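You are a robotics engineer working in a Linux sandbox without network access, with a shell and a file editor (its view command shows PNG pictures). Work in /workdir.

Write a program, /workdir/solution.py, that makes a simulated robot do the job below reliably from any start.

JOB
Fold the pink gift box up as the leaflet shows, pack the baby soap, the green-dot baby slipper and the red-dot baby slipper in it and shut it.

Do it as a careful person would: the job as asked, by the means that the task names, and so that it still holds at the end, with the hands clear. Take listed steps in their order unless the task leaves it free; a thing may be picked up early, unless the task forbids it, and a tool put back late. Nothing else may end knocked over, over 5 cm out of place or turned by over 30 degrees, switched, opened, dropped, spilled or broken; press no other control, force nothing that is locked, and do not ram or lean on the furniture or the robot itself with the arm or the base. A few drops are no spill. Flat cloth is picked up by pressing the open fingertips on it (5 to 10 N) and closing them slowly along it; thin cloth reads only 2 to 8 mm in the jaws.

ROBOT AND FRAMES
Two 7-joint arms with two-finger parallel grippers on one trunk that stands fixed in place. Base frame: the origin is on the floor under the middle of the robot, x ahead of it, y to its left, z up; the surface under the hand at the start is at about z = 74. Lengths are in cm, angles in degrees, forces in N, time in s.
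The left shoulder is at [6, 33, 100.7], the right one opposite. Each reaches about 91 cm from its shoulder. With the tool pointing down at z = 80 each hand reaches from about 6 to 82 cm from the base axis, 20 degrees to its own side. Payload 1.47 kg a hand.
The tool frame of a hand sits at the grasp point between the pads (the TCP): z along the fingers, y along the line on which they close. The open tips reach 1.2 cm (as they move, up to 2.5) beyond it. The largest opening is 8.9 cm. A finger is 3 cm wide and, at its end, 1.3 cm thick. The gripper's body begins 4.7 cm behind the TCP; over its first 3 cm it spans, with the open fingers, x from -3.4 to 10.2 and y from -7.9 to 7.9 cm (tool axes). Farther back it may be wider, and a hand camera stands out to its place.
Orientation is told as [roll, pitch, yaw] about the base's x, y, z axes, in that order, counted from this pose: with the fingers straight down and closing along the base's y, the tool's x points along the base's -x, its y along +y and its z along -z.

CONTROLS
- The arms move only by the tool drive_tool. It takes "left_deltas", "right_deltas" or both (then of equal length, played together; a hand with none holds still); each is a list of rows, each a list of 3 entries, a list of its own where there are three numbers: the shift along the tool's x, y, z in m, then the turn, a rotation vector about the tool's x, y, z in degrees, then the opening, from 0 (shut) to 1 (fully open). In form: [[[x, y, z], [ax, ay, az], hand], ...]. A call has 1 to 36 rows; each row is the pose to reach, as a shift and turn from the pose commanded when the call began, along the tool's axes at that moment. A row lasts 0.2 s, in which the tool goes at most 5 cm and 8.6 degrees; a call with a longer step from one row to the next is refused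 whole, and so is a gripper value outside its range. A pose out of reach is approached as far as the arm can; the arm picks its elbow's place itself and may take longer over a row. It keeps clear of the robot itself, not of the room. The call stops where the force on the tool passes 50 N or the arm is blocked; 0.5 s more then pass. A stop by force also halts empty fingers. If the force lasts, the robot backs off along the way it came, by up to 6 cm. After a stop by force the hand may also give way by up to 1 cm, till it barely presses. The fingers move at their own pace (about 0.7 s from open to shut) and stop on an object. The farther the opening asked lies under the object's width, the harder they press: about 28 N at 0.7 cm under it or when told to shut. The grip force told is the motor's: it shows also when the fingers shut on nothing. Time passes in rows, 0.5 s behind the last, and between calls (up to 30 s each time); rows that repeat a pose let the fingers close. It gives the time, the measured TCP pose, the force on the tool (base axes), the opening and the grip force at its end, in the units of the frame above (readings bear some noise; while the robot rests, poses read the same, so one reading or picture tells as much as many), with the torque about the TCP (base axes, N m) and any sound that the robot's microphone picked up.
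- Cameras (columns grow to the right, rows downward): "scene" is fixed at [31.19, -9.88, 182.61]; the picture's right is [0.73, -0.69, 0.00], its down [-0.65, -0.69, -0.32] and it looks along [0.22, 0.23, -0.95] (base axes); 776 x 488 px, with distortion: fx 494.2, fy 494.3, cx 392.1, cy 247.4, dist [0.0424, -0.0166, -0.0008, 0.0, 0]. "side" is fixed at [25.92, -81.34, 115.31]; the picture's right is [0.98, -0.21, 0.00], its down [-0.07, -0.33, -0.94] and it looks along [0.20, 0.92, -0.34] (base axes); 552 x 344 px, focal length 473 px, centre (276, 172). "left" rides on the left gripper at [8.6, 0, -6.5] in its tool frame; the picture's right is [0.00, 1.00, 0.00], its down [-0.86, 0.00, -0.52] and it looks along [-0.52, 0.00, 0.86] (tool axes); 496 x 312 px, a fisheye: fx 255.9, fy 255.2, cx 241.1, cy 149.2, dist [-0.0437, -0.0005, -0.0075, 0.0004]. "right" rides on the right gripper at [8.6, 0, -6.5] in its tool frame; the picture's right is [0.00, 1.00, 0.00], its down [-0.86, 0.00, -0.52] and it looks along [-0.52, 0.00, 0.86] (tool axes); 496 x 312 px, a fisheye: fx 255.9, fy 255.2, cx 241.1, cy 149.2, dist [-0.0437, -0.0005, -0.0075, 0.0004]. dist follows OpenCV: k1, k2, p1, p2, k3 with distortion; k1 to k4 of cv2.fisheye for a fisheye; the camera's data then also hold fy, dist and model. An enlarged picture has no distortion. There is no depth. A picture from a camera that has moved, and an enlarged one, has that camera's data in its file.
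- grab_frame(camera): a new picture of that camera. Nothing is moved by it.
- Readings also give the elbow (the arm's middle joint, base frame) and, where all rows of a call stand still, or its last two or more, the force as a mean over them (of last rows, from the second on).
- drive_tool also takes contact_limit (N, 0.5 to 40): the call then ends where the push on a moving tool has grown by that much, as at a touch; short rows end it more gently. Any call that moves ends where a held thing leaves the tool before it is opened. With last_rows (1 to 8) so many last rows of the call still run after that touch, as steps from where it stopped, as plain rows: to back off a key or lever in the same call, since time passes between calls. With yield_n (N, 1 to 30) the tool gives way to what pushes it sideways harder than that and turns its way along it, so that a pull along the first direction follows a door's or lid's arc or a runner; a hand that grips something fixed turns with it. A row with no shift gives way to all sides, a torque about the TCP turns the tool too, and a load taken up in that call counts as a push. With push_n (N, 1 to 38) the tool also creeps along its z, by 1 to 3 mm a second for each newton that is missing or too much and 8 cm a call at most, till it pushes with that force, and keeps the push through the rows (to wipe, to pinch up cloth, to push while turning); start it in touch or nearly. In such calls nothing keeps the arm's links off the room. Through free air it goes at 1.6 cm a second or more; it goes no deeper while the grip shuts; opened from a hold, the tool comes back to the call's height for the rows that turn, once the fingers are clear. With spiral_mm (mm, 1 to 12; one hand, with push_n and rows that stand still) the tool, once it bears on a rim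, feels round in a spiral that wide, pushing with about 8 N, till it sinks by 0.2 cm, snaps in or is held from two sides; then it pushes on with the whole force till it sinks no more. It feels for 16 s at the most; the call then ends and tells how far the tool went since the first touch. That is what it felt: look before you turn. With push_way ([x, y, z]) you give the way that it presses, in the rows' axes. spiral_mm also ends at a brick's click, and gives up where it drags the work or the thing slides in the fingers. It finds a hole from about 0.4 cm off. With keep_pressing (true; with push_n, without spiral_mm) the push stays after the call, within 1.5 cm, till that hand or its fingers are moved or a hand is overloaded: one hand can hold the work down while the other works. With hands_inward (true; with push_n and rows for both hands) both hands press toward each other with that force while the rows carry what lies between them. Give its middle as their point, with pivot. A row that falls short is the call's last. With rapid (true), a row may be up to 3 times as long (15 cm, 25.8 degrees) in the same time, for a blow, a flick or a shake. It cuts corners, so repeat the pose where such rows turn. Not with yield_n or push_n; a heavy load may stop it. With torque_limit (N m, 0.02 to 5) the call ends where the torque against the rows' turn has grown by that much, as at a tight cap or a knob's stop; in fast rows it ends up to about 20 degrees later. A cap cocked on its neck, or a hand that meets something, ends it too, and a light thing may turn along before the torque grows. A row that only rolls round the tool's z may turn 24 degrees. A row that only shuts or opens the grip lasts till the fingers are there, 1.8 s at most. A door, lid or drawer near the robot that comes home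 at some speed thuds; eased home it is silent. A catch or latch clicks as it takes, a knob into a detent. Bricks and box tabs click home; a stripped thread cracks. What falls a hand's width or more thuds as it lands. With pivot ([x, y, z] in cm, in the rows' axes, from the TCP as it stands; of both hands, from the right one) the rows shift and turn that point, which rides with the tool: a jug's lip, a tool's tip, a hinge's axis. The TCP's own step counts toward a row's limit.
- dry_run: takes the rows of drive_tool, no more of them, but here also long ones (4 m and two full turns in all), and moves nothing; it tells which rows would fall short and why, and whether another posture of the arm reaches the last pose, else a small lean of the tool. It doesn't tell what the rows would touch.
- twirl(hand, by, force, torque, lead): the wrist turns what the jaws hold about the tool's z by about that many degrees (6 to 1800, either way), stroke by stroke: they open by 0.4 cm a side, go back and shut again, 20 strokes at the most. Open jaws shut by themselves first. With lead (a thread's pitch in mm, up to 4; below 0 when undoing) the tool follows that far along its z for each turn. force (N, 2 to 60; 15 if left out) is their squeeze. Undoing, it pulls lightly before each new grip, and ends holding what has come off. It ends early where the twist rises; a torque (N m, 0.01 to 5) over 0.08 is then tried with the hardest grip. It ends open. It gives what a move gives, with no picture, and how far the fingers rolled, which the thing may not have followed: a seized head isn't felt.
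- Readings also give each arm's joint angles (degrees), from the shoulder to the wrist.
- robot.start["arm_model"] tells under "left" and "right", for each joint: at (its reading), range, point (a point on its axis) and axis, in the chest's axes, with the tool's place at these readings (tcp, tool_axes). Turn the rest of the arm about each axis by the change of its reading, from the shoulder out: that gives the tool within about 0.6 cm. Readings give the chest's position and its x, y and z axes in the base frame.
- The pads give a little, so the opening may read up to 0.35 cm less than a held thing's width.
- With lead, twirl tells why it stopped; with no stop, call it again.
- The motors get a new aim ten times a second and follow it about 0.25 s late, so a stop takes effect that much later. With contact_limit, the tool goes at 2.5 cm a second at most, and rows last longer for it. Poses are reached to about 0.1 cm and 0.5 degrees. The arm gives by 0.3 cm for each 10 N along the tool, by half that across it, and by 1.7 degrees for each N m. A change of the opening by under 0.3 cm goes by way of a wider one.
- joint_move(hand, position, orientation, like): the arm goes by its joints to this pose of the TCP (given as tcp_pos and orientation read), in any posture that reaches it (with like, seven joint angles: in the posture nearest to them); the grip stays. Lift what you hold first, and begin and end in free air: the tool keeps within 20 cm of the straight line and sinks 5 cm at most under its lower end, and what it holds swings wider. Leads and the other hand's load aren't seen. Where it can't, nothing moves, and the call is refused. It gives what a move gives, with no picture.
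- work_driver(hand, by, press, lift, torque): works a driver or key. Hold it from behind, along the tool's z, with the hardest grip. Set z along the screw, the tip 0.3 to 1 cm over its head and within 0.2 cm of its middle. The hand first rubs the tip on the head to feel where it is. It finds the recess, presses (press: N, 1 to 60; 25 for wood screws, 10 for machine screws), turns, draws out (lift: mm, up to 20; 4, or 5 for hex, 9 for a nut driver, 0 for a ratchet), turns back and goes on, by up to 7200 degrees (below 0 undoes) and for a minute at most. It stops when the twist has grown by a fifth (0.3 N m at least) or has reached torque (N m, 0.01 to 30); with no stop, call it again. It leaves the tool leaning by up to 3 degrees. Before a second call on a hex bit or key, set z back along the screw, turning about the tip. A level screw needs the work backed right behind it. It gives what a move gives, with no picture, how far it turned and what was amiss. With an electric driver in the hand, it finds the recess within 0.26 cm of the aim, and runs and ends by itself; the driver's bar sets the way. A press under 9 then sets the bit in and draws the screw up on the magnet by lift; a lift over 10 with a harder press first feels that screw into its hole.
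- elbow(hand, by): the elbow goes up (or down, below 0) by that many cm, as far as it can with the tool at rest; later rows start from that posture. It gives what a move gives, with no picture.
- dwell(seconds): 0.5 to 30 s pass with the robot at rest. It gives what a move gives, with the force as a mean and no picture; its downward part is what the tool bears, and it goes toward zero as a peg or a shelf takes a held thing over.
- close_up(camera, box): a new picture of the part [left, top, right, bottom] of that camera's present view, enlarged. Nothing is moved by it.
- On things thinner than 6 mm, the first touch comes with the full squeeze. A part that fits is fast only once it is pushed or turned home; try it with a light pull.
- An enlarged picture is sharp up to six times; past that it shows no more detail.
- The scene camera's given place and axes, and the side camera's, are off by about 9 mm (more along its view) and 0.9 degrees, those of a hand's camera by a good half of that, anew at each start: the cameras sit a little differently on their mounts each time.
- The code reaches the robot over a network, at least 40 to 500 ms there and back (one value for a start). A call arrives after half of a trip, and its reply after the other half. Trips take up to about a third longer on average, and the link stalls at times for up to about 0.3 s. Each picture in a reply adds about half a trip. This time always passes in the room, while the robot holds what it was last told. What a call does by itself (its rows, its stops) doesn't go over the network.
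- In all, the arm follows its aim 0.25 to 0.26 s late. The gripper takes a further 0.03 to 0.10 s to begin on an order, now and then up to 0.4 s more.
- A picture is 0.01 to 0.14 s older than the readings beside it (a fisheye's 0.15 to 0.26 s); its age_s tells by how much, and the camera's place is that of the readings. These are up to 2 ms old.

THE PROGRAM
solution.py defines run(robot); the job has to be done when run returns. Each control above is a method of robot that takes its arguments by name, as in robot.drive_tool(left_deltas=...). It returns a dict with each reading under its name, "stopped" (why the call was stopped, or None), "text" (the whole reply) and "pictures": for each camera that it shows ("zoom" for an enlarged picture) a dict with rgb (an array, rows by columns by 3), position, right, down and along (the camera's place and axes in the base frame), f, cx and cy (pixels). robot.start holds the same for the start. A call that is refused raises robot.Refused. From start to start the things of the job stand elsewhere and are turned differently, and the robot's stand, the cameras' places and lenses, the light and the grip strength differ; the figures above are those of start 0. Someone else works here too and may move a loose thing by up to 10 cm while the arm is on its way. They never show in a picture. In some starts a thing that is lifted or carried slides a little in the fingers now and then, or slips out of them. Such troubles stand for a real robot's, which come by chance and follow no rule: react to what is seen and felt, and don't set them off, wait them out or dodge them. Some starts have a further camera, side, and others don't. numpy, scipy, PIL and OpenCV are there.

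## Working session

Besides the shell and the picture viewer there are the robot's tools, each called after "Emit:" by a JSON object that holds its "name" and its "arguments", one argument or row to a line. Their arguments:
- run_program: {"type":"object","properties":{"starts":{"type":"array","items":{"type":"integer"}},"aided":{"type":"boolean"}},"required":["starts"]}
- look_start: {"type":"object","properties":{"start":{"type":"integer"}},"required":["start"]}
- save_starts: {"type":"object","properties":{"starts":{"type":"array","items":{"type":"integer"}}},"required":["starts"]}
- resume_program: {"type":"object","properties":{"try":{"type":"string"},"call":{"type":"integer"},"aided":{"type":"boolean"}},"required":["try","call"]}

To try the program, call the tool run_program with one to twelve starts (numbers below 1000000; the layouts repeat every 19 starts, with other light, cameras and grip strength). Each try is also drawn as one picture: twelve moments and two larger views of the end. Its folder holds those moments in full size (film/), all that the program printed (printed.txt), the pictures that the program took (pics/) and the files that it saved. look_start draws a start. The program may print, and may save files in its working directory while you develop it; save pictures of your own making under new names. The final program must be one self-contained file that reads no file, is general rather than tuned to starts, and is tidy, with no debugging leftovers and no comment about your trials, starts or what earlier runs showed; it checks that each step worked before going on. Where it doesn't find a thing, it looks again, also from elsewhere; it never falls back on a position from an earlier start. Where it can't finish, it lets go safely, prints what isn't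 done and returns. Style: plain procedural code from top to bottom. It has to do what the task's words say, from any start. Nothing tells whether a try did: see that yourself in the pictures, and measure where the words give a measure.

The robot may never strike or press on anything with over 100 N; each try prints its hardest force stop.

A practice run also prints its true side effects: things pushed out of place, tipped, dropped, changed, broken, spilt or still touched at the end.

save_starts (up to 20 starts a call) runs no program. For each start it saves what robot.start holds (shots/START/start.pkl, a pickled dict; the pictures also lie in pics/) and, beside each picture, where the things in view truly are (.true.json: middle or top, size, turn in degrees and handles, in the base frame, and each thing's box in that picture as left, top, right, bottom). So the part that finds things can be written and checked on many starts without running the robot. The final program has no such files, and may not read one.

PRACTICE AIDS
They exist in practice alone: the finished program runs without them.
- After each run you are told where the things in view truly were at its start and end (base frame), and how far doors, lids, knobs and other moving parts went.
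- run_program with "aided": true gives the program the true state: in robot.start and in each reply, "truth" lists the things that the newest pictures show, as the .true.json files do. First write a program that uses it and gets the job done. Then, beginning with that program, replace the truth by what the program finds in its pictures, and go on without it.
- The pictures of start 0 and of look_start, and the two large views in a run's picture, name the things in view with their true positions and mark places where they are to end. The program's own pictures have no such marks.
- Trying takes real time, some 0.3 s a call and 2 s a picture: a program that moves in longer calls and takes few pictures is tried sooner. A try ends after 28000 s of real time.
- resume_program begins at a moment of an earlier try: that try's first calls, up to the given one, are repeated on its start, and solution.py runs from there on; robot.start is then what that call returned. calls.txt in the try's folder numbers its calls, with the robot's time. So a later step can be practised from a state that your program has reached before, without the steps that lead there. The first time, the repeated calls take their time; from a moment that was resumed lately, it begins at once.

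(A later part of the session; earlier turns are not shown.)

```bash
cd /workdir/dev; cat fold.py pack.py
```

```text
def work(side, poses, **options):
    """Lead the hand of one side through poses that are given for the right-hand side of the box."""
    move(hand_of(side), [mirrored(pose, side) for pose in poses], **options)


def box_force(hand):
    return turn(UP, S.box[2]).T @ force(hand)


def holds_card(hand):
    return 0.14 < S.read[hand + "_width"] < 0.7


def step_aside(side):
    """Draw the hand back beside the box and bring its arm into the plain posture."""
    hand, place = hand_of(side), vec(22 * side, -2, 17)
    R = turn(UP, S.box[2]).T @ S.aim[hand].R
    move(hand, tip_at(place, R, S.aim[hand].width))
    swing_to(hand, on_box(tip_at(place, mirrored(tip_at(place, axes(30, 15, 0)), side).R)))
    move(hand, tip_at(place, turn(UP, S.box[2]).T @ S.aim[hand].R))


def bears_on_card(hand, seconds):
    """Keep still while a crease sets, and feel whether the panel pushes back."""
    wait(seconds)
    return np.linalg.norm(force(hand)) > 0.6


def crease(side, panel, approach, push, seconds, retreat):
    """Push a panel so far over that it springs back to about a right angle."""
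    for _ in range(2):
        work(side, approach, step=2.5)
        work(side, push, step=0.9)
        felt = bears_on_card(hand_of(side), seconds)
        work(side, retreat, step=1.8)
        if felt:
            return
    raise Trouble(f"the {panel} could not be folded")


def on_arc(hinge, outward, radius, angle):
    """A point of a panel that is folded up by an angle, and the normal of its lower face."""
    c, s = cs(angle)
    outward = np.asarray(outward, float)
    return vec(*hinge, CARD / 2) + radius * (c * outward + s * UP), s * outward - c * UP


def on_front_edge(angle, low, push):
    """The outer finger of the open hand at the blank's front edge, as that swings up about the back crease."""
    point = on_arc((6, FLOOR_Y), (0, -1, 0), 2 * FLOOR_Y + WALL, angle)[0]
    return tip_at(point + vec(0, push, -low), axes(0, 2.5, -90), OPEN, 1)


def prise_front(newtons):
    """Lift the flat front edge by the grip of a finger's pad that is pressed against it."""
    low = CARD / 2 + 0.05
    move("right", on_front_edge(0, -1.5, -0.7))
    move("right", on_front_edge(0, low, -0.7), step=0.5)
    depth = 0.4
    for _ in range(5):
        move("right", on_front_edge(0, low, depth), step=0.25, rest=2)
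        push = box_force("right")
        missing = newtons + push[1] + 0.3 * push[2]
        if missing < 0.8:
            break
        depth += min(missing / 9, 0.6)
    way, angle = [], 0.0
    while angle < 35:
        angle += min(0.19 + angle / 8, 2.2)
        way.append(on_front_edge(angle, low + depth * cs(angle)[1], depth * cs(angle)[0]))
    move("right", way)
    move("right", [shifted(pose, y=-0.5) for pose in way[-3:-10:-3]] + [shifted(way[-9], y=-2.5)], step=2)


def pinch_front(tilt=0.0, width=0.0):
    """Pose that grips the upright front wall while the floor is tilted up about the back crease."""
    crease = on_arc((6, FLOOR_Y), (0, -1, 0), 2 * FLOOR_Y, tilt)[0]
    return tip_at(crease + 3.0 * UP, axes(0), width)


BACK_HOLD = touching((-3, 11, CARD), UP, axes(90, 28, 90), OPEN)
FLAP_HOLD = touching((-21.8, 0, CARD), UP, axes(180, 15, 180), OPEN)


def hold_blank():
    """Hold the flat blank down by its back wall. Gives whether it still lies where it was seen."""
    swing_to("left", Pose(vec(45, 24, S.table + 26), on_box(BACK_HOLD).R, OPEN))
    swing_to("right", Pose(vec(40, -18, S.table + 26), on_box(on_front_edge(0, 0, 0)).R, OPEN))
    move("left", shifted(BACK_HOLD, z=8))
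    move("right", on_front_edge(0, -14, -1.5))
    press("left", on_box(BACK_HOLD), 18)
    return blank_is_there(["right"])


def lift_walls(station):
    """Fold the floor up against the held back wall, then set it down at the station with both long walls raised."""
    for newtons in (6, 8, 10):
        move("right", on_front_edge(0, -14, -1.5))
        prise_front(newtons)
        move("right", [on_front_edge(0, -0.3, -0.7), on_front_edge(0, -0.3, 0.3)], step=2)
        move("right", [on_front_edge(angle, 1.4, push) for angle, push in ((6, 0.8), (12, 0.8), (18, 0.7), (24, 0.6), (30, 0.5))], step=0.5)
        move("right", [on_front_edge(angle, 0.3 + angle / 30, 0.3) for angle in (36, 42, 48, 54, 60, 65)] + [pinch_front(76, OPEN)], step=0.9)
        move("right", [pinch_front(76, width) for width in (5, 2.5, 0)], rest=4)
        if holds_card("right"):
            break
        move("right", [pinch_front(76, OPEN)] * 4 + [shifted(pinch_front(76, OPEN), y=-14, z=4)])
    else:
        raise Trouble("the front wall could not be lifted")
    move("right", [pinch_front(tilt) for tilt in (82, 88, 93, 97)], step=1.2, rest=6)
    move("right", [pinch_front(tilt) for tilt in range(90, 49, -5)], step=1.2)
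    move("left", [shifted(BACK_HOLD, z=0.5), shifted(BACK_HOLD, y=-2, z=5), shifted(BACK_HOLD, x=-12, y=-3, z=18), shifted(FLAP_HOLD, y=6, z=20)], step=2.5)
    move("right", [pinch_front(tilt) for tilt in range(45, 4, -5)], step=1.2)
    S.box = station
    move("right", [pinch_front(5), pinch_front(0)], step=1.2, swing=2.5, rest=2)
    if not holds_card("right"):
        raise Trouble("the front wall slipped out of the fingers")


def on_front(angle):
    """The open hand's outer finger against the outer face of the front wall."""
    point, normal = on_arc((-5, -FLOOR_Y), (0, -1, 0), 4.8, angle)
    return tip_at(point + normal * CARD / 2, axes(0, 10, -90), OPEN, 1)


def on_back(angle, x, radius, lean, toward):
    """Shut fingers on the outer face of the back wall or of the lid, which stand at an angle."""
    point, normal = on_arc((x, FLOOR_Y), (0, 1, 0), radius, angle)
    return touching(point + normal * CARD / 2, normal, axes(90, lean, toward))


BACK_WAY = [on_back(*stage) for stage in (
    (29, 11.8, 13.5, 62, 22), (42, 11.8, 13, 62, 22), (55, 11.5, 12.5, 60, 20), (68, 10.5, 12, 56, 20), (80, 9, 12, 52, 20), (92, 8, 11, 46, 20),
    (104, 7, 10, 40, 22), (116, 6, 9, 34, 26), (128, 5, 8, 28, 32), (139, 4, 7.5, 23, 40), (151, 3, 7.2, 19, 45))]


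def crease_walls():
    """Bend the front and the back wall so far over that they spring back to upright."""
    move("left", shifted(FLAP_HOLD, z=4))
    press("left", on_box(FLAP_HOLD), 20)
    move("right", [pinch_front(0, width) for width in (3, 6, OPEN)] + [shifted(pinch_front(0, OPEN), y=-1.5)], step=2.5)
    crease(1, "front wall", [shifted(on_front(55), y=-2.5)], [on_front(angle) for angle in np.linspace(58, 157, 10)], 6,
           [on_front(angle) for angle in (135, 120, 100, 80)] + [shifted(on_front(70), y=-1.5, z=z) for z in (0, 9)])
    crease(1, "back wall", [tip_at((22, 3, 16), axes(60, 30, 0)), shifted(BACK_WAY[0], x=7, z=4), shifted(BACK_WAY[0], x=6)], BACK_WAY, 6,
           BACK_WAY[-2:2:-1] + [shifted(BACK_WAY[3], x=7, y=1)])
    step_aside(1)


def front_grip(width=0.0, lift=0.0):
    return tip_at((5.5, -FLOOR_Y, 3.4 + lift), axes(0, 10, 0), width)


def hold_front(side):
    """Pinch the upright front wall, which holds the box and sets it square."""
    work(side, [shifted(front_grip(5, 11), x=2), front_grip(5, 5), front_grip(5)], step=2.5)
    work(side, [front_grip(width) for width in (3, 1.5, 0)], rest=3)
    work(side, [front_grip(0, -0.2)], rest=2)
    if not holds_card(hand_of(side)):
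        raise Trouble("the front wall is not between the fingers")


def leave_front(side):
    work(side, [front_grip(width) for width in (2, 5, 5)] + [front_grip(5, 5), shifted(front_grip(5, 12), x=2)], step=3)
    step_aside(side)


def lid_grip(width=0.0, back=0.0, y=0.0, z=0.0):
    R = axes(0, 50, 0)
    return tip_at(vec(7.7, FLOOR_Y - 0.15 + y, 14.1 + z) - back * R[:, 2], R)._replace(width=width)


def hold_lid(side):
    """Pinch the lid at its upper corner, which keeps the back wall upright."""
    work(side, [lid_grip(OPEN, 13, 1.7), lid_grip(OPEN, 0, 1.7)], step=2.5)
    work(side, [lid_grip(width, 0, width * 0.2) for width in (7, 5, 3.5, 2, 1, 0)], step=0.25, rest=3)
    work(side, [lid_grip(z=-0.3)], rest=2)
    if not holds_card(hand_of(side)):
        raise Trouble("the lid is not between the fingers")


def leave_lid(side):
    work(side, [lid_grip(width) for width in (2, 5, 5)] + [lid_grip(5, 12, 0.5), shifted(lid_grip(5, 12), x=4, y=-4)], step=3)
    step_aside(side)


def on_ear(angle, end):
    """Shut fingers on the outer face of the ear of the back (+1) or front (-1) wall."""
    if end > 0:
        wall, height = 84, 1.9
        R = axes(*(np.interp(angle, (20, 60, 90, 120, 140), values) for values in ((105, 92, 70, 70, 70), (52, 47, 42, 42, 42), (-40, -40, -35, -15, -10))))
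    else:
        wall, height, R = 90, 2.4, axes(-50, 30, 0)
    c, s = cs(angle)
    tilt = turn((1, 0, 0), end * (wall - 90))
    normal = tilt @ vec(s, end * c, 0)
    point = vec(10.5, end * FLOOR_Y, 0) + tilt @ vec(4.5 * c, -end * 4.5 * s, height + 2.2 * s * np.radians(wall - 90))
    return touching(point + normal * CARD / 2, normal, R)


def fold_ears(side):
    """Push the two ears of one side so far in that they spring back to a right angle."""
    for end in (1, -1):
        start = on_ear(-28 if end > 0 else -22, end)
        crease(side, "ear", [shifted(start, x=5, z=4), shifted(start, x=4), start], [on_ear(angle, end) for angle in np.linspace(-10, 141, 14)], 4,
               [on_ear(angle, end) for angle in (120, 100, 80, 60)] + [shifted(on_ear(60, end), x=7, z=4)])
    step_aside(side)


def across_wall(out):
    """Fingers that close across the side wall, with the wrist leant outward and clear of the lid."""
    return turn((0, 1, 0), out) @ axes(90, 22, -90)


def on_flap_edge(angle, depth, out=18, width=0.0):
    """The back of the inner finger against the free edge of the side flap."""
    R = across_wall(out)
    point = on_arc((FLOOR_X, -3.0), (1, 0, 0), FLAP - depth, angle)[0]
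    return tip_at(point + R @ vec(0, 1.33, 2.2), R, width, -1)


def tipped(pose, angle):
    """A pose that rides with the box as its far end is tipped up about the crease at the near end."""
    R, crease = turn((0, 1, 0), angle), vec(FLOOR_X, 0, 0)
    return Pose(crease + R @ (pose.p - crease), R @ pose.R, pose.width)


def raise_side(side):
    """Tip the box, so that a finger gets under the edge of the side flap, and swing that flap upright."""
    hand, holder = hand_of(side), hand_of(-side)
    for newtons in (3.5, 4.5, 5.5):
        work(side, [shifted(on_flap_edge(13, -1.2), z=5), on_flap_edge(13, -1.2)])
        work(-side, [tipped(front_grip(), 6.5)], swing=1.5, rest=2)
        depth = 0.0
        for _ in range(6):
            work(side, [on_flap_edge(13, depth)], step=0.3, rest=2)
            missing = newtons - side * box_force(hand)[0]
            if missing < 0.8:
                break
            depth += min(missing / 9, 0.4)
        drive({holder: [on_box(mirrored(tipped(front_grip(0, -0.2), angle), -side)) for angle in (4.4, 2.2, 0)],
               hand: [on_box(mirrored(on_flap_edge(angle, depth + 0.1), side)) for angle in (15, 17, 19)]}, step=0.3)
        work(side, [on_flap_edge(26, depth + 0.2)] + [on_flap_edge(angle, depth + 0.3, out) for angle, out in ((34, 18), (42, 18), (52, 18), (65, 15), (80, 10), (93, 10))], step=0.6)
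        felt = bears_on_card(hand, 3)
        work(side, [on_flap_edge(75, 0.6, 12), on_flap_edge(55, 0.3), on_flap_edge(42, -1.5), shifted(on_flap_edge(42, -1.5), x=1, z=8)], step=2)
        if felt:
            return step_aside(side)
    raise Trouble("a side wall could not be raised")


def on_inner_wall(angle, width, out):
    """The inner finger on the inner wall, which is rolled over from upright by an angle."""
    c, s = cs(angle)
    hinge = vec(FLOOR_X, -2.6, RIM) + 0.68 * vec(-cs(angle / 2)[1], 0, cs(angle / 2)[0])
    normal = vec(c, 0, s)
    return touching(hinge + 4.4 * vec(-s, 0, c) + normal * CARD / 2, normal, across_wall(out), width, (-1,))


def astride(width, z, out=0):
    """One finger on each side of the double wall."""
    return tip_at((FLOOR_X + CARD / 2 - max(width, 0.96) / 2, -1.7, z), across_wall(out), width)


def roll_side(side):
    """Roll the inner wall over the ears, squeeze it upright low down and press its tabs into the slots."""
    hand = hand_of(side)
    work(side, [shifted(on_flap_edge(40, -1.5), x=1, z=6), on_flap_edge(40, -1.0)])
    work(side, [on_flap_edge(*stage) for stage in ((46, 0.4), (55, 0.6, 18, 1), (65, 0.7, 15, 3), (78, 0.7, 10, 5), (92, 0.7, 10, 7.2))], step=0.8)
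    work(side, [on_inner_wall(*stage) for stage in ((30, 7.2, 10), (65, 7.2, 10), (90, 7.2, 10), (105, 6.6, 10), (120, 5.9, 8), (135, 4.8, 5))], step=0.7)
    work(side, [astride(5.2, 3.4, 3), astride(5.4, 2.6)], step=0.5)
    work(side, [astride(width, np.interp(width, (1, 2.4, 3.6, 5.2), (1.85, 1.55, 1.75, 2.5))) for width in np.arange(5.2, 0, -0.4)] + [astride(0, 1.85)], rest=4)
    if not 0.45 < S.read[hand + "_width"] < 1.4:
        raise Trouble("an inner wall did not roll over")
    clicks = S.clicks + 2
    bear_down(hand, 38, 1.0, lambda: S.clicks >= clicks)
    top = touching((10.25, -3.0, RIM + 0.27), UP, across_wall(0))
    go(hand, [measured(hand)._replace(width=0)], step=0.6)
    work(side, [astride(0, 1.6)._replace(width=3.5)], rest=2)
    work(side, [astride(0, 8.5)._replace(width=3.5), shifted(top, z=1.6)], step=2, rest=2)
    press(hand, on_box(mirrored(top, side)), 21)
    work(side, [shifted(top, z=2), shifted(top, x=5, z=8)])
    step_aside(side)
    if S.clicks < clicks - 1:
        raise Trouble("the tabs of an inner wall did not click into their slots")


def fold_box():
    survey(first=True)
    station = plan_station()
    for _ in range(3):
        lay_out(station)
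        if hold_blank():
            break
        survey()
    else:
        raise Trouble("the blank could not be held down")
    lift_walls(station)
    crease_walls()
    hold_front(1)
    move("left", [shifted(FLAP_HOLD, z=0.5), shifted(FLAP_HOLD, y=-4, z=11)], step=2.5)
    step_aside(-1)
    fold_ears(-1)
    hold_front(-1)
    leave_front(1)
    fold_ears(1)
    raise_side(1)
    hold_front(1)
    leave_front(-1)
    raise_side(-1)
    hold_lid(-1)
    leave_front(1)
    roll_side(1)
    hold_lid(1)
    leave_lid(-1)
    roll_side(-1)
    leave_lid(1)


def over_box(x, y, height, opening, camera=-90):
    """The pose that holds an item at a place in the box's frame, by default with the camera away from the lid."""
    return around(placed(vec(x, y, 0), S.box), height, S.box[2] + camera, opening)


def find_box(view):
    """Note where the folded box stands, from a picture that shows its front and its sides."""
    place, match = fit([view], BOX, "pink", S.box, CLOSE_SPANS)
    if match < 0.4:
        place, match = fit([view], BOX, "pink", search_box([view]), CLOSE_SPANS)
    if match < 0.4:
        raise Trouble("the box is not where it was")
    S.box = place


def look_into_box(side):
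    """Bring the empty hand over the box, note where that stands and give the picture."""
    hand = hand_of(side)
    glide(hand, over_box(0, -5, 16, OPEN))
    view = look(hand)
    find_box(view)
    return view


def round_lid(side, ys, opening):
    """Pass beside the box, wide of the lid's wings."""
    for y in ys:
        glide(hand_of(side), over_box(29 * side, y, 9 if opening == GRIP else 13, opening, -90 - 50 * side))


def put_in(side, item):
    """Bring the held item over its spot, see how it sits in the fingers, lower it and let go."""
    hand, (x, y, drop) = hand_of(side), item.spot
    glide(hand, over_box(x, -4, 9, GRIP))
    go(hand, [over_box(x, -2, 8, GRIP)])
    view, held = look(hand), placed(vec(x, -2, 0), S.box)
    guesses = [(*held[:2], S.box[2] + heading, 8) for heading in (0, 180)]
    place, match = max((fit([view], item.faces, item.colour, guess, CLOSE_SPANS) for guess in guesses), key=lambda found: found[1])
    slid, sagged = in_box(place)[1] + 2, 8 - place[3]
    if not holds_item(hand) or match < 0.5 or abs(slid) > 2.2 or sagged > 1.2:
        raise Trouble(f"the {item.name} has slipped in the fingers")
    find_box(view)
    go(hand, [over_box(x, y - slid - 1, 8, GRIP), over_box(x, y - slid, 7.5, GRIP)], step=1.2)
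    drive({hand: [over_box(x, y - slid, CARD + drop, GRIP)]}, step=0.5, contact_limit=4)
    if measured(hand).p[2] > over_box(x, y, 3.3, GRIP).p[2] or not holds_item(hand):
        raise Trouble(f"the {item.name} did not go down into the box")
    release(hand, 11)


def lies_in_box(view, item):
    """Whether the item is at its spot, or else anywhere on the box's floor."""
    spot = placed(vec(*item.spot[:2], 0), S.box)
    if colour_share(view, item.faces, item.colour, (*spot[:2], S.box[2], CARD)) > 0.55:
        return True
    return find_item([view], item) and (np.abs(in_box(S.places[item.name])[:2]) < (8.5, 4.5)).all()


def pack(item):
    for _ in range(4):
        origin = S.places[item.name]
        x, y, _ = in_box(origin)
        side = 1 if x > 0 else -1
        hand, detour = hand_of(side), [-7, y] if y > 0 else [-7]
        try:
            round_lid(side, detour, OPEN)
            pick(hand, item, 9)
            round_lid(side, detour[::-1], GRIP)
            put_in(side, item)
        except Trouble as trouble:
            print(f"Trying again, as {trouble}.")
            rise(hand, 13, GRIP if holds_item(hand) else S.aim[hand].width)
            if holds_item(hand):
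                round_lid(side, detour, GRIP)
                set_down(hand, item, origin, 9)
            if abs(in_box((*S.aim[hand].p[:2], 0))[0]) > 12:
                round_lid(side, detour[::-1], OPEN)
        packed = lies_in_box(look_into_box(side), item)
        step_aside(side)
        if packed:
            return
        found = any(find_item(views, item) for views in overviews())
        for side in (1, -1):
            glide(hand_of(side), over_box(27 * side, -7, 30, OPEN, -90 - 50 * side))
            step_aside(side)
        if not found:
            break
    raise Trouble(f"the {item.name} could not be put into the box")


def on_tuck(angle):
    """Shut fingers on the outer face of the tuck flap, which is folded forward from upright by an angle."""
    c, s = cs(angle)
    normal = vec(0, c, s)
    point = vec(-2.5, FLOOR_Y, RIM + LID) + 4.3 * vec(0, -s, c)
    return touching(point + normal * CARD / 2, normal, turn((1, 0, 0), np.interp(angle, (0, 150), (-8, 22))) @ axes(0, 25, 0))


def on_wing(angle):
    """Shut fingers on the outer face of the lid's wing, which is folded forward by an angle."""
    c, s = cs(angle)
    normal = vec(s, c, 0)
    point = vec(9.7, FLOOR_Y, 11.0) + 3.7 * vec(c, -s, 0)
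    toward = np.interp(angle, (0, 60, 140), (10, -15, -30))
    return touching(point + normal * CARD / 2, normal, axes(toward, 55, toward))


def fold_tuck():
    start = on_tuck(-25)
    crease(1, "tuck flap", [shifted(start, x=20, y=-8, z=8), shifted(start, z=6), start], [on_tuck(angle) for angle in np.linspace(-10, 118, 13)], 4,
           [on_tuck(angle) for angle in (100, 80, 55)] + [shifted(on_tuck(55), x=18, y=-4, z=4)])
    step_aside(1)


def fold_wing(side, most):
    start = on_wing(-30)
    crease(side, "lid's wing", [shifted(start, x=7, y=-3, z=3), shifted(start, x=5), start], [on_wing(angle) for angle in np.linspace(-10, most, 14)], 4,
           [on_wing(angle) for angle in (120, 100, 80, 60)] + [shifted(on_wing(60), x=6, z=2)])
    step_aside(side)


def on_lid(angle, radius):
    """A point on the outer face of the lid, which is lowered from upright by an angle."""
    c, s = cs(angle)
    return vec(0, FLOOR_Y, RIM) + radius * vec(0, -s, c) + CARD / 2 * vec(0, c, s)


def over_corner(angle, tuck, width=4.0):
    """One fingertip on the lid and one on the tuck flap, so that both are led at once."""
    R = turn((1, 0, 0), np.interp(angle, (0, 65), (-12, 25))) @ axes(0, 0, 0)
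    normals = np.array([cs(angle), cs(angle + tuck)])
    corner = on_lid(angle, LID)[1:] - CARD / 2 * normals[0]
    back = np.linalg.solve(normals, normals @ corner + CARD / 2 - (0, width * normals[1] @ R[1:, 1]))
    return tip_at((2.0, *back), R, width, -1)


def on_lid_top(angle, width, lean):
    return tip_at(on_lid(angle, 7.9) + (2, 0, 0), turn((1, 0, 0), lean) @ axes(0), width, -1)


def lower_lid():
    """Lead the lid down with the tuck flap bent in, until that is behind the front wall; then press the lid home."""
    start = over_corner(0, 66)
    move("right", [shifted(start, x=16, y=-4, z=8), shifted(start, y=0.6, z=5), shifted(start, y=0.6, z=2)], step=2.5)
    move("right", [start, over_corner(0, 92), over_corner(3, 116)], step=0.5)
    move("right", [over_corner(angle, np.interp(angle, (30, 60), (116, 121))) for angle in np.linspace(8, 70, 14)], step=0.5)
    move("right", [on_lid_top(*stage) for stage in ((71, 4.6, 25), (72, 5.5, 24), (73, 6.5, 22), (74, 7.5, 19), (76, 8, 15), (84, 8, 10), (92, 8, 10))], step=0.4, rest=2)
    bear_down("right", 7, 0.3)
    move("right", [on_lid_top(80, 8, 10), shifted(on_lid_top(80, 8, 10), z=8)], step=1.5)
    step_aside(1)


def lid_is_down():
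    """Whether the box, seen from the side, has the outline of a shut one."""
    return fit([look("right")], BOX, "pink", S.box, CLOSE_SPANS)[1] > 0.75


def shut_box():
    hold_lid(-1)
    fold_tuck()
    fold_wing(1, 141)
    hold_front(1)
    leave_lid(-1)
    fold_wing(-1, 152)
    leave_front(1)
    look_into_box(1)
    step_aside(1)
    lower_lid()
    if not lid_is_down():
        raise Trouble("the lid did not stay shut")
```

```bash
cd /workdir/dev; cat mk.py aid.py sim.py off.py show.py util.py; wc -l model.py geo.py lay.py t10.py t11.py; ls ../runs | tail -20; ls ..
```

```text
#!/usr/bin/env python3
# mk.py final | mk.py dev [STOP] [nopics] | mk.py resume RUN CALL 'code'
import sys, glob, pickle, py_compile, os, zlib, numpy as np
os.chdir('/workdir/dev')
src=''.join(open(p).read() for p in ('core.py','see.py','plan.py','carry.py','fold.py','pack.py','main.py'))
mode=sys.argv[1]
if mode!='final':
    src+='\n'+open('model.py').read()+open('aid.py').read()
    res=None; stop=None
    if mode=='resume':
        d=sorted(glob.glob('/workdir/runs/'+sys.argv[2]+'*'))[-1]; st=pickle.load(open(d+'/states.pkl','rb')); n=int(sys.argv[3])
        res=(n,st[n],None if st['room'] is None else zlib.compress(np.clip(st['room']*2,-100,100).round().astype(np.int8).tobytes()))
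        code=sys.argv[4]
        src+=open(code).read() if code.endswith('.py') else '\ndef main():\n    '+code+'\n'
    elif len(sys.argv)>2 and sys.argv[2]!='-': stop=sys.argv[2]
    src+=f'\nRESUME = {res!r}\nSTOP = {stop!r}\nPICS = {"nopics" not in sys.argv}\n'
open('/workdir/solution.py','w').write(src); py_compile.compile('/workdir/solution.py',doraise=True); print('ok',len(src.splitlines()))


# ---------------- development helpers
import pickle, traceback, time as _time
np.set_printoptions(precision=2, suppress=True, linewidth=250)
S.truth = {}
S.pics = {}
LOG = open("log.txt", "w")
KEPT = []
def say(*a):
    print(*a, file=LOG, flush=True)
_print = print
def print(*a, **k):
    _print(*a, **k)
    if "file" not in k: _print("PRINT", *a, file=LOG, flush=True)
_note = note
def note(reply):
    for t in (reply.get("truth") or []):
        S.truth[t["name"].replace("pink gift box ", "")] = t
    for k, v in reply.items():
        if "out of reach" in k or "heard" in k or (k == "stopped" and v): say(f"  !! #{S.robot.n}", k, v)
    for k, v in (reply.get("pictures") or {}).items(): S.pics[k] = v
    return _note(reply)
def _project(pic, P):
    P=np.asarray(P,float)-np.asarray(pic['position'],float)
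    x=P@np.asarray(pic['right']); y=P@np.asarray(pic['down']); z=P@np.asarray(pic['along'])
    return np.array([pic['f']*x/z+pic['cx'],pic['f']*y/z+pic['cy']])
def tlook(cam="side", P=(0, 0, 6), half=17):
    if cam not in S.pics:
        try: note(S.robot.grab_frame(camera=cam))
        except S.robot.Refused: return tlook("scene", P, half)
    pic = S.pics[cam]; P = on_box(Pose(vec(*P), np.eye(3), 0)).p if S.box else vec(45, 0, 76)
    c = _project(pic, P); h = half*pic["f"]/np.linalg.norm(P-pic["position"]); H,W = pic["rgb"].shape[:2]
    note(S.robot.close_up(camera=cam, box=[int(max(0,c[0]-h*1.5)),int(max(0,c[1]-h)),int(min(W,c[0]+h*1.5)),int(min(H,c[1]+h))]))
SHORT = {"left ":"L","right ":"R"," wall":"","wall ":"","front ":"f","back ":"b","lid wing":"wing"," flap":""}
def allang():
    out = []
    for k, v in sorted(S.truth.items()):
        if "now" in v and abs(v["now"]) > 1.5:
            for a, b in SHORT.items(): k = k.replace(a, b)
            out.append(f"{k}={v['now']:.0f}")
    return " ".join(out)
def _R(): return turn(UP, S.box[2] if S.box else 0).T
def _O(): return vec(S.box[0], S.box[1], S.table) if S.box else vec(0, 0, S.table)
def tip(hand):
    m = measured(hand); return _R() @ (m.p + m.R @ vec(0, 0, reach(m.width)) - _O())
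def tight(s): return s.replace("[ ", "[").replace("  ", " ").replace("  ", " ").replace("  ", " ")
def state():
    b = S.truth.get("pink gift box")
    if not b or not S.box: return ""
    return f" box{(_R() @ (vec(*b['centre']) - _O())).round(1)} {wrapped(b['yaw']-S.box[2]):.0f}/{b['tilt']} " + allang()
def log(tag, *cams, **k):
    for cam in cams: tlook(cam, **k)
    say(tight(f"#{S.robot.n} {tag} t={S.read['time']:.0f}" + (state() if cams else "")))
def fmt(a):
    if isinstance(a, Item): return a.name[:5]
    if isinstance(a, (tuple, np.ndarray)) and np.size(np.array(a, object)) < 6:
        return "(" + " ".join(fmt(b) for b in a) + ")"
    if isinstance(a, (float, np.floating)): return f"{a:.2f}"
    if isinstance(a, (str, int, bool, np.bool_, np.integer)) or a is None: return str(a)
    return "."
def traced(name, *cams):
    f = globals()[name]
    def g(*a, **k):
        if name not in QUIET: say(f"> #{S.robot.n} {name}", *[fmt(b) for b in a if fmt(b) != "."])
        r = f(*a, **k)
        if r is not None and not isinstance(r, View): say(tight(f"  #{S.robot.n} {name} {' '.join(fmt(b) for b in a if isinstance(b, (str, Item)))} = {fmt(r) if not (isinstance(r, tuple) and isinstance(r[0], tuple)) else fmt(r[0]) + ' ' + fmt(r[1])}"))
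        if cams and (PICS or name in ALWAYS): log(name, *cams)
        if name == STOP: raise SystemExit
        return r
    globals()[name] = g
QUIET = ("fit", "search_item", "plan_station", "plan_outset", "plan_parking", "colour_share", "bears_on_card", "search_box", "blank_is_there", "lid_is_down", "lies_in_box")
ALWAYS = ()
for _n in QUIET + ("survey", "park", "pick", "slide_blank", "hold_blank", "hold_front", "hold_lid", "leave_front", "leave_lid", "crease", "put_in", "lay_out", "prise_front", "look_into_box"): traced(_n)
for _n in ("lift_walls", "crease_walls", "fold_ears", "raise_side", "roll_side", "pack", "fold_tuck", "fold_wing", "lower_lid"): traced(_n, "side")
_view_of = view_of
def view_of(hand, picture):
    KEPT.append((S.robot.n, hand, {k: v for k, v in picture.items()}, dict(S.read), dict(S.truth), S.box, {h: m.copy() for h, m in S.mount.items()}))
    return _view_of(hand, picture)
class Spy:
    def __init__(self, robot, n):
        self._r = robot; self.start = dict(robot.start); self.Refused = robot.Refused; self.n = n; self.states = {}
        self.start.setdefault("arm_model", S.model)
    def keep(self):
        self.states[self.n] = pickle.dumps({k: ({h: tuple(p) for h, p in v.items()} if k == "aim" else v) for k, v in vars(S).items() if k not in ("robot", "model", "pics", "room") and not k.startswith("_")})
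    def flush(self):
        self.keep(); self.states["room"] = S.room; pickle.dump(self.states, open("states.pkl", "wb")); pickle.dump(KEPT, open("views.pkl", "wb"))
    def __getattr__(self, name):
        f = getattr(self._r, name)
        def g(**kw):
            self.keep(); self.n += 1
            r = f(**kw)
            if name in ("drive_tool", "joint_move", "dwell") and not (name == "dwell" and kw["seconds"] < 1):
                old = S.read; S.read = {**{k: v for k, v in old.items() if "mean force" not in k}, **r}
                hands = [h for h in HANDS if h + "_deltas" in kw or kw.get("hand") == h] or HANDS
                say(tight(f"    . #{self.n} {name[:5]} t={r['time']:.0f} " + " ".join(f"{h[0].upper()}{tip(h).round(2)} F{(_R() @ force(h)).round(1)} w{S.read[h + '_width']} j{np.round(S.read[h + '_joint angles']).astype(int)}" for h in hands)))
                S.read = old
            return r
        return g
_run = run
def run(robot):
    spy = Spy(robot, RESUME[0] if RESUME else 0)
    try:
        if RESUME:
            S.robot = spy
            st = pickle.loads(RESUME[1]); st["aim"] = {h: Pose(*p) for h, p in st["aim"].items()}
            vars(S).update(st); S.room = RESUME[2] and np.frombuffer(__import__("zlib").decompress(RESUME[2]), np.int8).reshape(GRID.shape[:2]).astype(np.float32) / 2; note(robot.start)
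            try: main()
            except Trouble as e: print("TROUBLE", e); log("trouble", "side")
        else:
            _run(spy)
    except SystemExit:
        pass
    except Exception:
        print(traceback.format_exc())
    finally:
        spy.flush()
from off import *
exec(open('/workdir/dev/model.py').read())
def jac(hand,j):
    p,R,pts,d=arm_chain(hand,j); return p,R,np.r_[np.cross(d,p-pts).T,d.T]
def track(hand,j,pose,W=np.ones(7)):
    j=np.array(j,float)
    for i in range(6):
        p,R,J=jac(hand,j); e=np.r_[pose.p-p,Rotation.from_matrix(pose.R@R.T).as_rotvec()]
        J[:3]/=100; e[:3]/=100; JW=J*W
        j+=np.degrees(W*(JW.T@np.linalg.solve(JW@JW.T+1e-5*np.eye(6),e)))
        if np.linalg.norm(e)<1e-4: break
    return j
def spheres(hand,j):
    p,R,pts,d=arm_chain(hand,j); W=pts[5]; a=d[5]*(1 if hand=='left' else 1); f=d[4]*np.sign(d[4]@(pts[3]-W)); z=R[:,2]
    return [(W+8.3*a,4.2,'neck0'),(W+9*a+6*f,3.3,'neck1'),(W+5*a+13*f,3.5,'neck2'),(W+18*f,4.6,'fore'),(W+28*f,4.8,'fore2'),(W,5,'wrist'),(pts[6]-9*z,5,'w7top'),(pts[6]-2*z,4.6,'w7'),(pts[3]+3*d[3],5.5,'elbow'),(pts[3]-6*d[3],5.5,'elbow2'),
            (p+R@vec(9.2,0,-7.9),2.2,'cam'),(p+R@vec(0,5.5,-6),2.8,'knuckle'),(p+R@vec(0,-5.5,-6),2.8,'knuckle')]
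def leftmost(hand,j): return max((c[1]+r,n) for c,r,n in spheres(hand,j))
if __name__=='__main__':
    S.robot=SimpleNamespace(start={'arm_model':S.model}); S.read={'chest position':[0,0,100.7]}
    for hand,seq in (('left',[(13,10,-2,88,11,104,-153),(-17,-30,22,152,16,64,14),(-18,-17,25,159,16,45,16),(-19,-8,27,161,13,34,18),(-20,-18,28,159,17,45,15),(-29,-15,19,158,11,45,11),(-28,-22,17,155,11,54,11),(-25,-1,27,128,7,59,42),(-24,9,25,133,3,44,45),(-30,18,26,121,-7,50,18)]),
                     ('left',[(10,10,1,88,11,104,-152),(5,7,-7,121,-9,50,-102),(6,16,-9,125,-8,37,-102),(8,34,-18,97,6,58,-42)]),
                     ('right',[(27,13,2,141,17,18,128),(17,42,9,92,5,47,86),(17,29,9,67,6,84,91)])):
        for a,b in zip(seq,seq[1:]):
            pa,pb=(Pose(*arm_chain(hand,x)[:2],0) for x in (a,b)); j=a
            start,end=(outward(hand,p)+wrapped(bearing_of(R[:,0])-outward(hand,p)) for p,R,_ in (pa,pb)); un=pb._replace(R=turn(UP,start-end)@pb.R)
            for s in np.linspace(0,1,30)[1:]:
                q=blend(pa,un,s); j=track(hand,j,q._replace(R=turn(UP,(end-start)*s)@q.R))
            print(b,j.round(),np.round(leftmost(hand,b)[0],1))
import sys,time,pickle,glob
sys.path.insert(0,'/workdir/dev')
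from util import montage, loadpic, Image
def log(*a,**k): pass
for f in ('core','see','plan','carry','fold','pack'): exec(compile(open(f'/workdir/dev/{f}.py').read(),f,'exec'))
np.set_printoptions(precision=2,suppress=True,linewidth=200)
def survey_data(path):
    D=pickle.load(open(path,'rb')); S.tint.clear(); S.mount={h:np.zeros(6) for h in HANDS}; V=[]
    for tag,hand,pic,read in D['views']:
        S.read=read; V.append((tag,view_of(hand,pic),pic['rgb']))
    return D,V
def tplace(t,off=0): return vec(*t['centre'][:2],t['yaw']+off)
def derr(a,b,m=360): d=np.array(a)-b; d[2]=(d[2]+m/2)%m-m/2; return d
SURVEYS=sorted(glob.glob('/workdir/runs/*/survey.pkl'))
import sys,glob; sys.path.insert(0,'/workdir/dev')
from util import *
d=sorted(glob.glob('/workdir/runs/*'))[-1] if len(sys.argv)<2 or sys.argv[1]=='-' else sorted(glob.glob('/workdir/runs/'+sys.argv[1]+'*'))[-1]
pat=sys.argv[2] if len(sys.argv)>2 else 'zoom'
cols=int(sys.argv[3]) if len(sys.argv)>3 else 3
sc=float(sys.argv[4]) if len(sys.argv)>4 else 1.0
fs=[f for f in sorted(glob.glob(d+'/pics/*.png')) if any(p in f.split('/')[-1] for p in pat.split(',')) and not f.split('/')[-1].startswith('000')]
if len(sys.argv)>5: fs=eval('fs['+sys.argv[5]+']')
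ims=[]
for f in fs:
    i=np.array(Image.open(f).convert('RGB')).astype(float); i=(255*(i/max(np.percentile(i,99),1)).clip(0,1)**0.75).astype(np.uint8)
    i=cv2.resize(i,None,fx=sc,fy=sc,interpolation=cv2.INTER_AREA); cv2.putText(i,f.split('/')[-1][:-4],(3,14),0,0.45,(255,255,0),1); ims.append(i)
montage(ims,cols,'/workdir/v.png'); print(d,len(ims))
import numpy as np, cv2, pickle, json, glob
from PIL import Image
def project(pic, P):
    P=np.asarray(P,float)-np.asarray(pic['position'],float)
    x=P@np.asarray(pic['right']); y=P@np.asarray(pic['down']); z=P@np.asarray(pic['along'])
    f=pic['f']; fy=pic.get('fy',f); m=pic.get('model'); d=pic.get('dist')
    if m=='fisheye':
        r=np.hypot(x,y)+1e-9; t=np.arctan2(r,z); td=t*(1+d[0]*t**2+d[1]*t**4+d[2]*t**6+d[3]*t**8)
        td=np.where(t>1.35,50,td)
        u=x/r*td; v=y/r*td
    else:
        z=np.where(z<1e-3,1e-3,z)
        u=x/z; v=y/z
        if m=='radial':
            r2=np.minimum(u*u+v*v,1.5); k=1+d[0]*r2+d[1]*r2**2+d[4]*r2**3
            u,v=u*k+2*d[2]*u*v+d[3]*(r2+2*u*u), v*k+d[2]*(r2+2*v*v)+2*d[3]*u*v
    return np.stack([f*u+pic['cx'],fy*v+pic['cy']],-1)
def ortho(pic,x0,x1,y0,y1,res,z=74.0):
    xs=np.arange(x1,x0,-res); ys=np.arange(y1,y0,-res)
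    X,Y=np.meshgrid(xs,ys,indexing='ij')
    uv=project(pic,np.stack([X,Y,np.full_like(X,z)],-1)).astype(np.float32)
    return cv2.remap(pic['rgb'],uv[...,0]-0.5,uv[...,1]-0.5,cv2.INTER_LINEAR)
def load(i): return pickle.load(open(f'/workdir/shots/{i}/start.pkl','rb'))
def truth(i):
    T={}
    for f in glob.glob(f'/workdir/shots/{i}/pics/*.true.json'):
        for t in json.load(open(f))['things']: T[t['name']]=t
    return T
def loadpic(png):
    p=json.load(open(png[:-4]+'.json')); p['rgb']=np.array(Image.open(png).convert('RGB')); return p
def montage(ims,cols,path):
    h=max(i.shape[0] for i in ims); w=max(i.shape[1] for i in ims); rows=(len(ims)+cols-1)//cols
    M=np.zeros((rows*h,cols*w,3),np.uint8)
    for k,i in enumerate(ims): M[(k//cols)*h:(k//cols)*h+i.shape[0],(k%cols)*w:(k%cols)*w+i.shape[1]]=i
    Image.fromarray(M).save(path)
    1 model.py
  101 geo.py
   18 lay.py
   25 t10.py
   20 t11.py
  165 total
055_start10
056_start12
056_start17
056_start2
056_start3
057_start10
058_start10
059_start10
060_start10
061_start10
062_start10
063_start10
064_start10
065_start10
066_start19
066_start22
066_start36
068_start1
068_start12
068_start3
__pycache__
dev
m_right.png
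m_scene.png
pics
runs
shots
solution.py
start0
v.png
```

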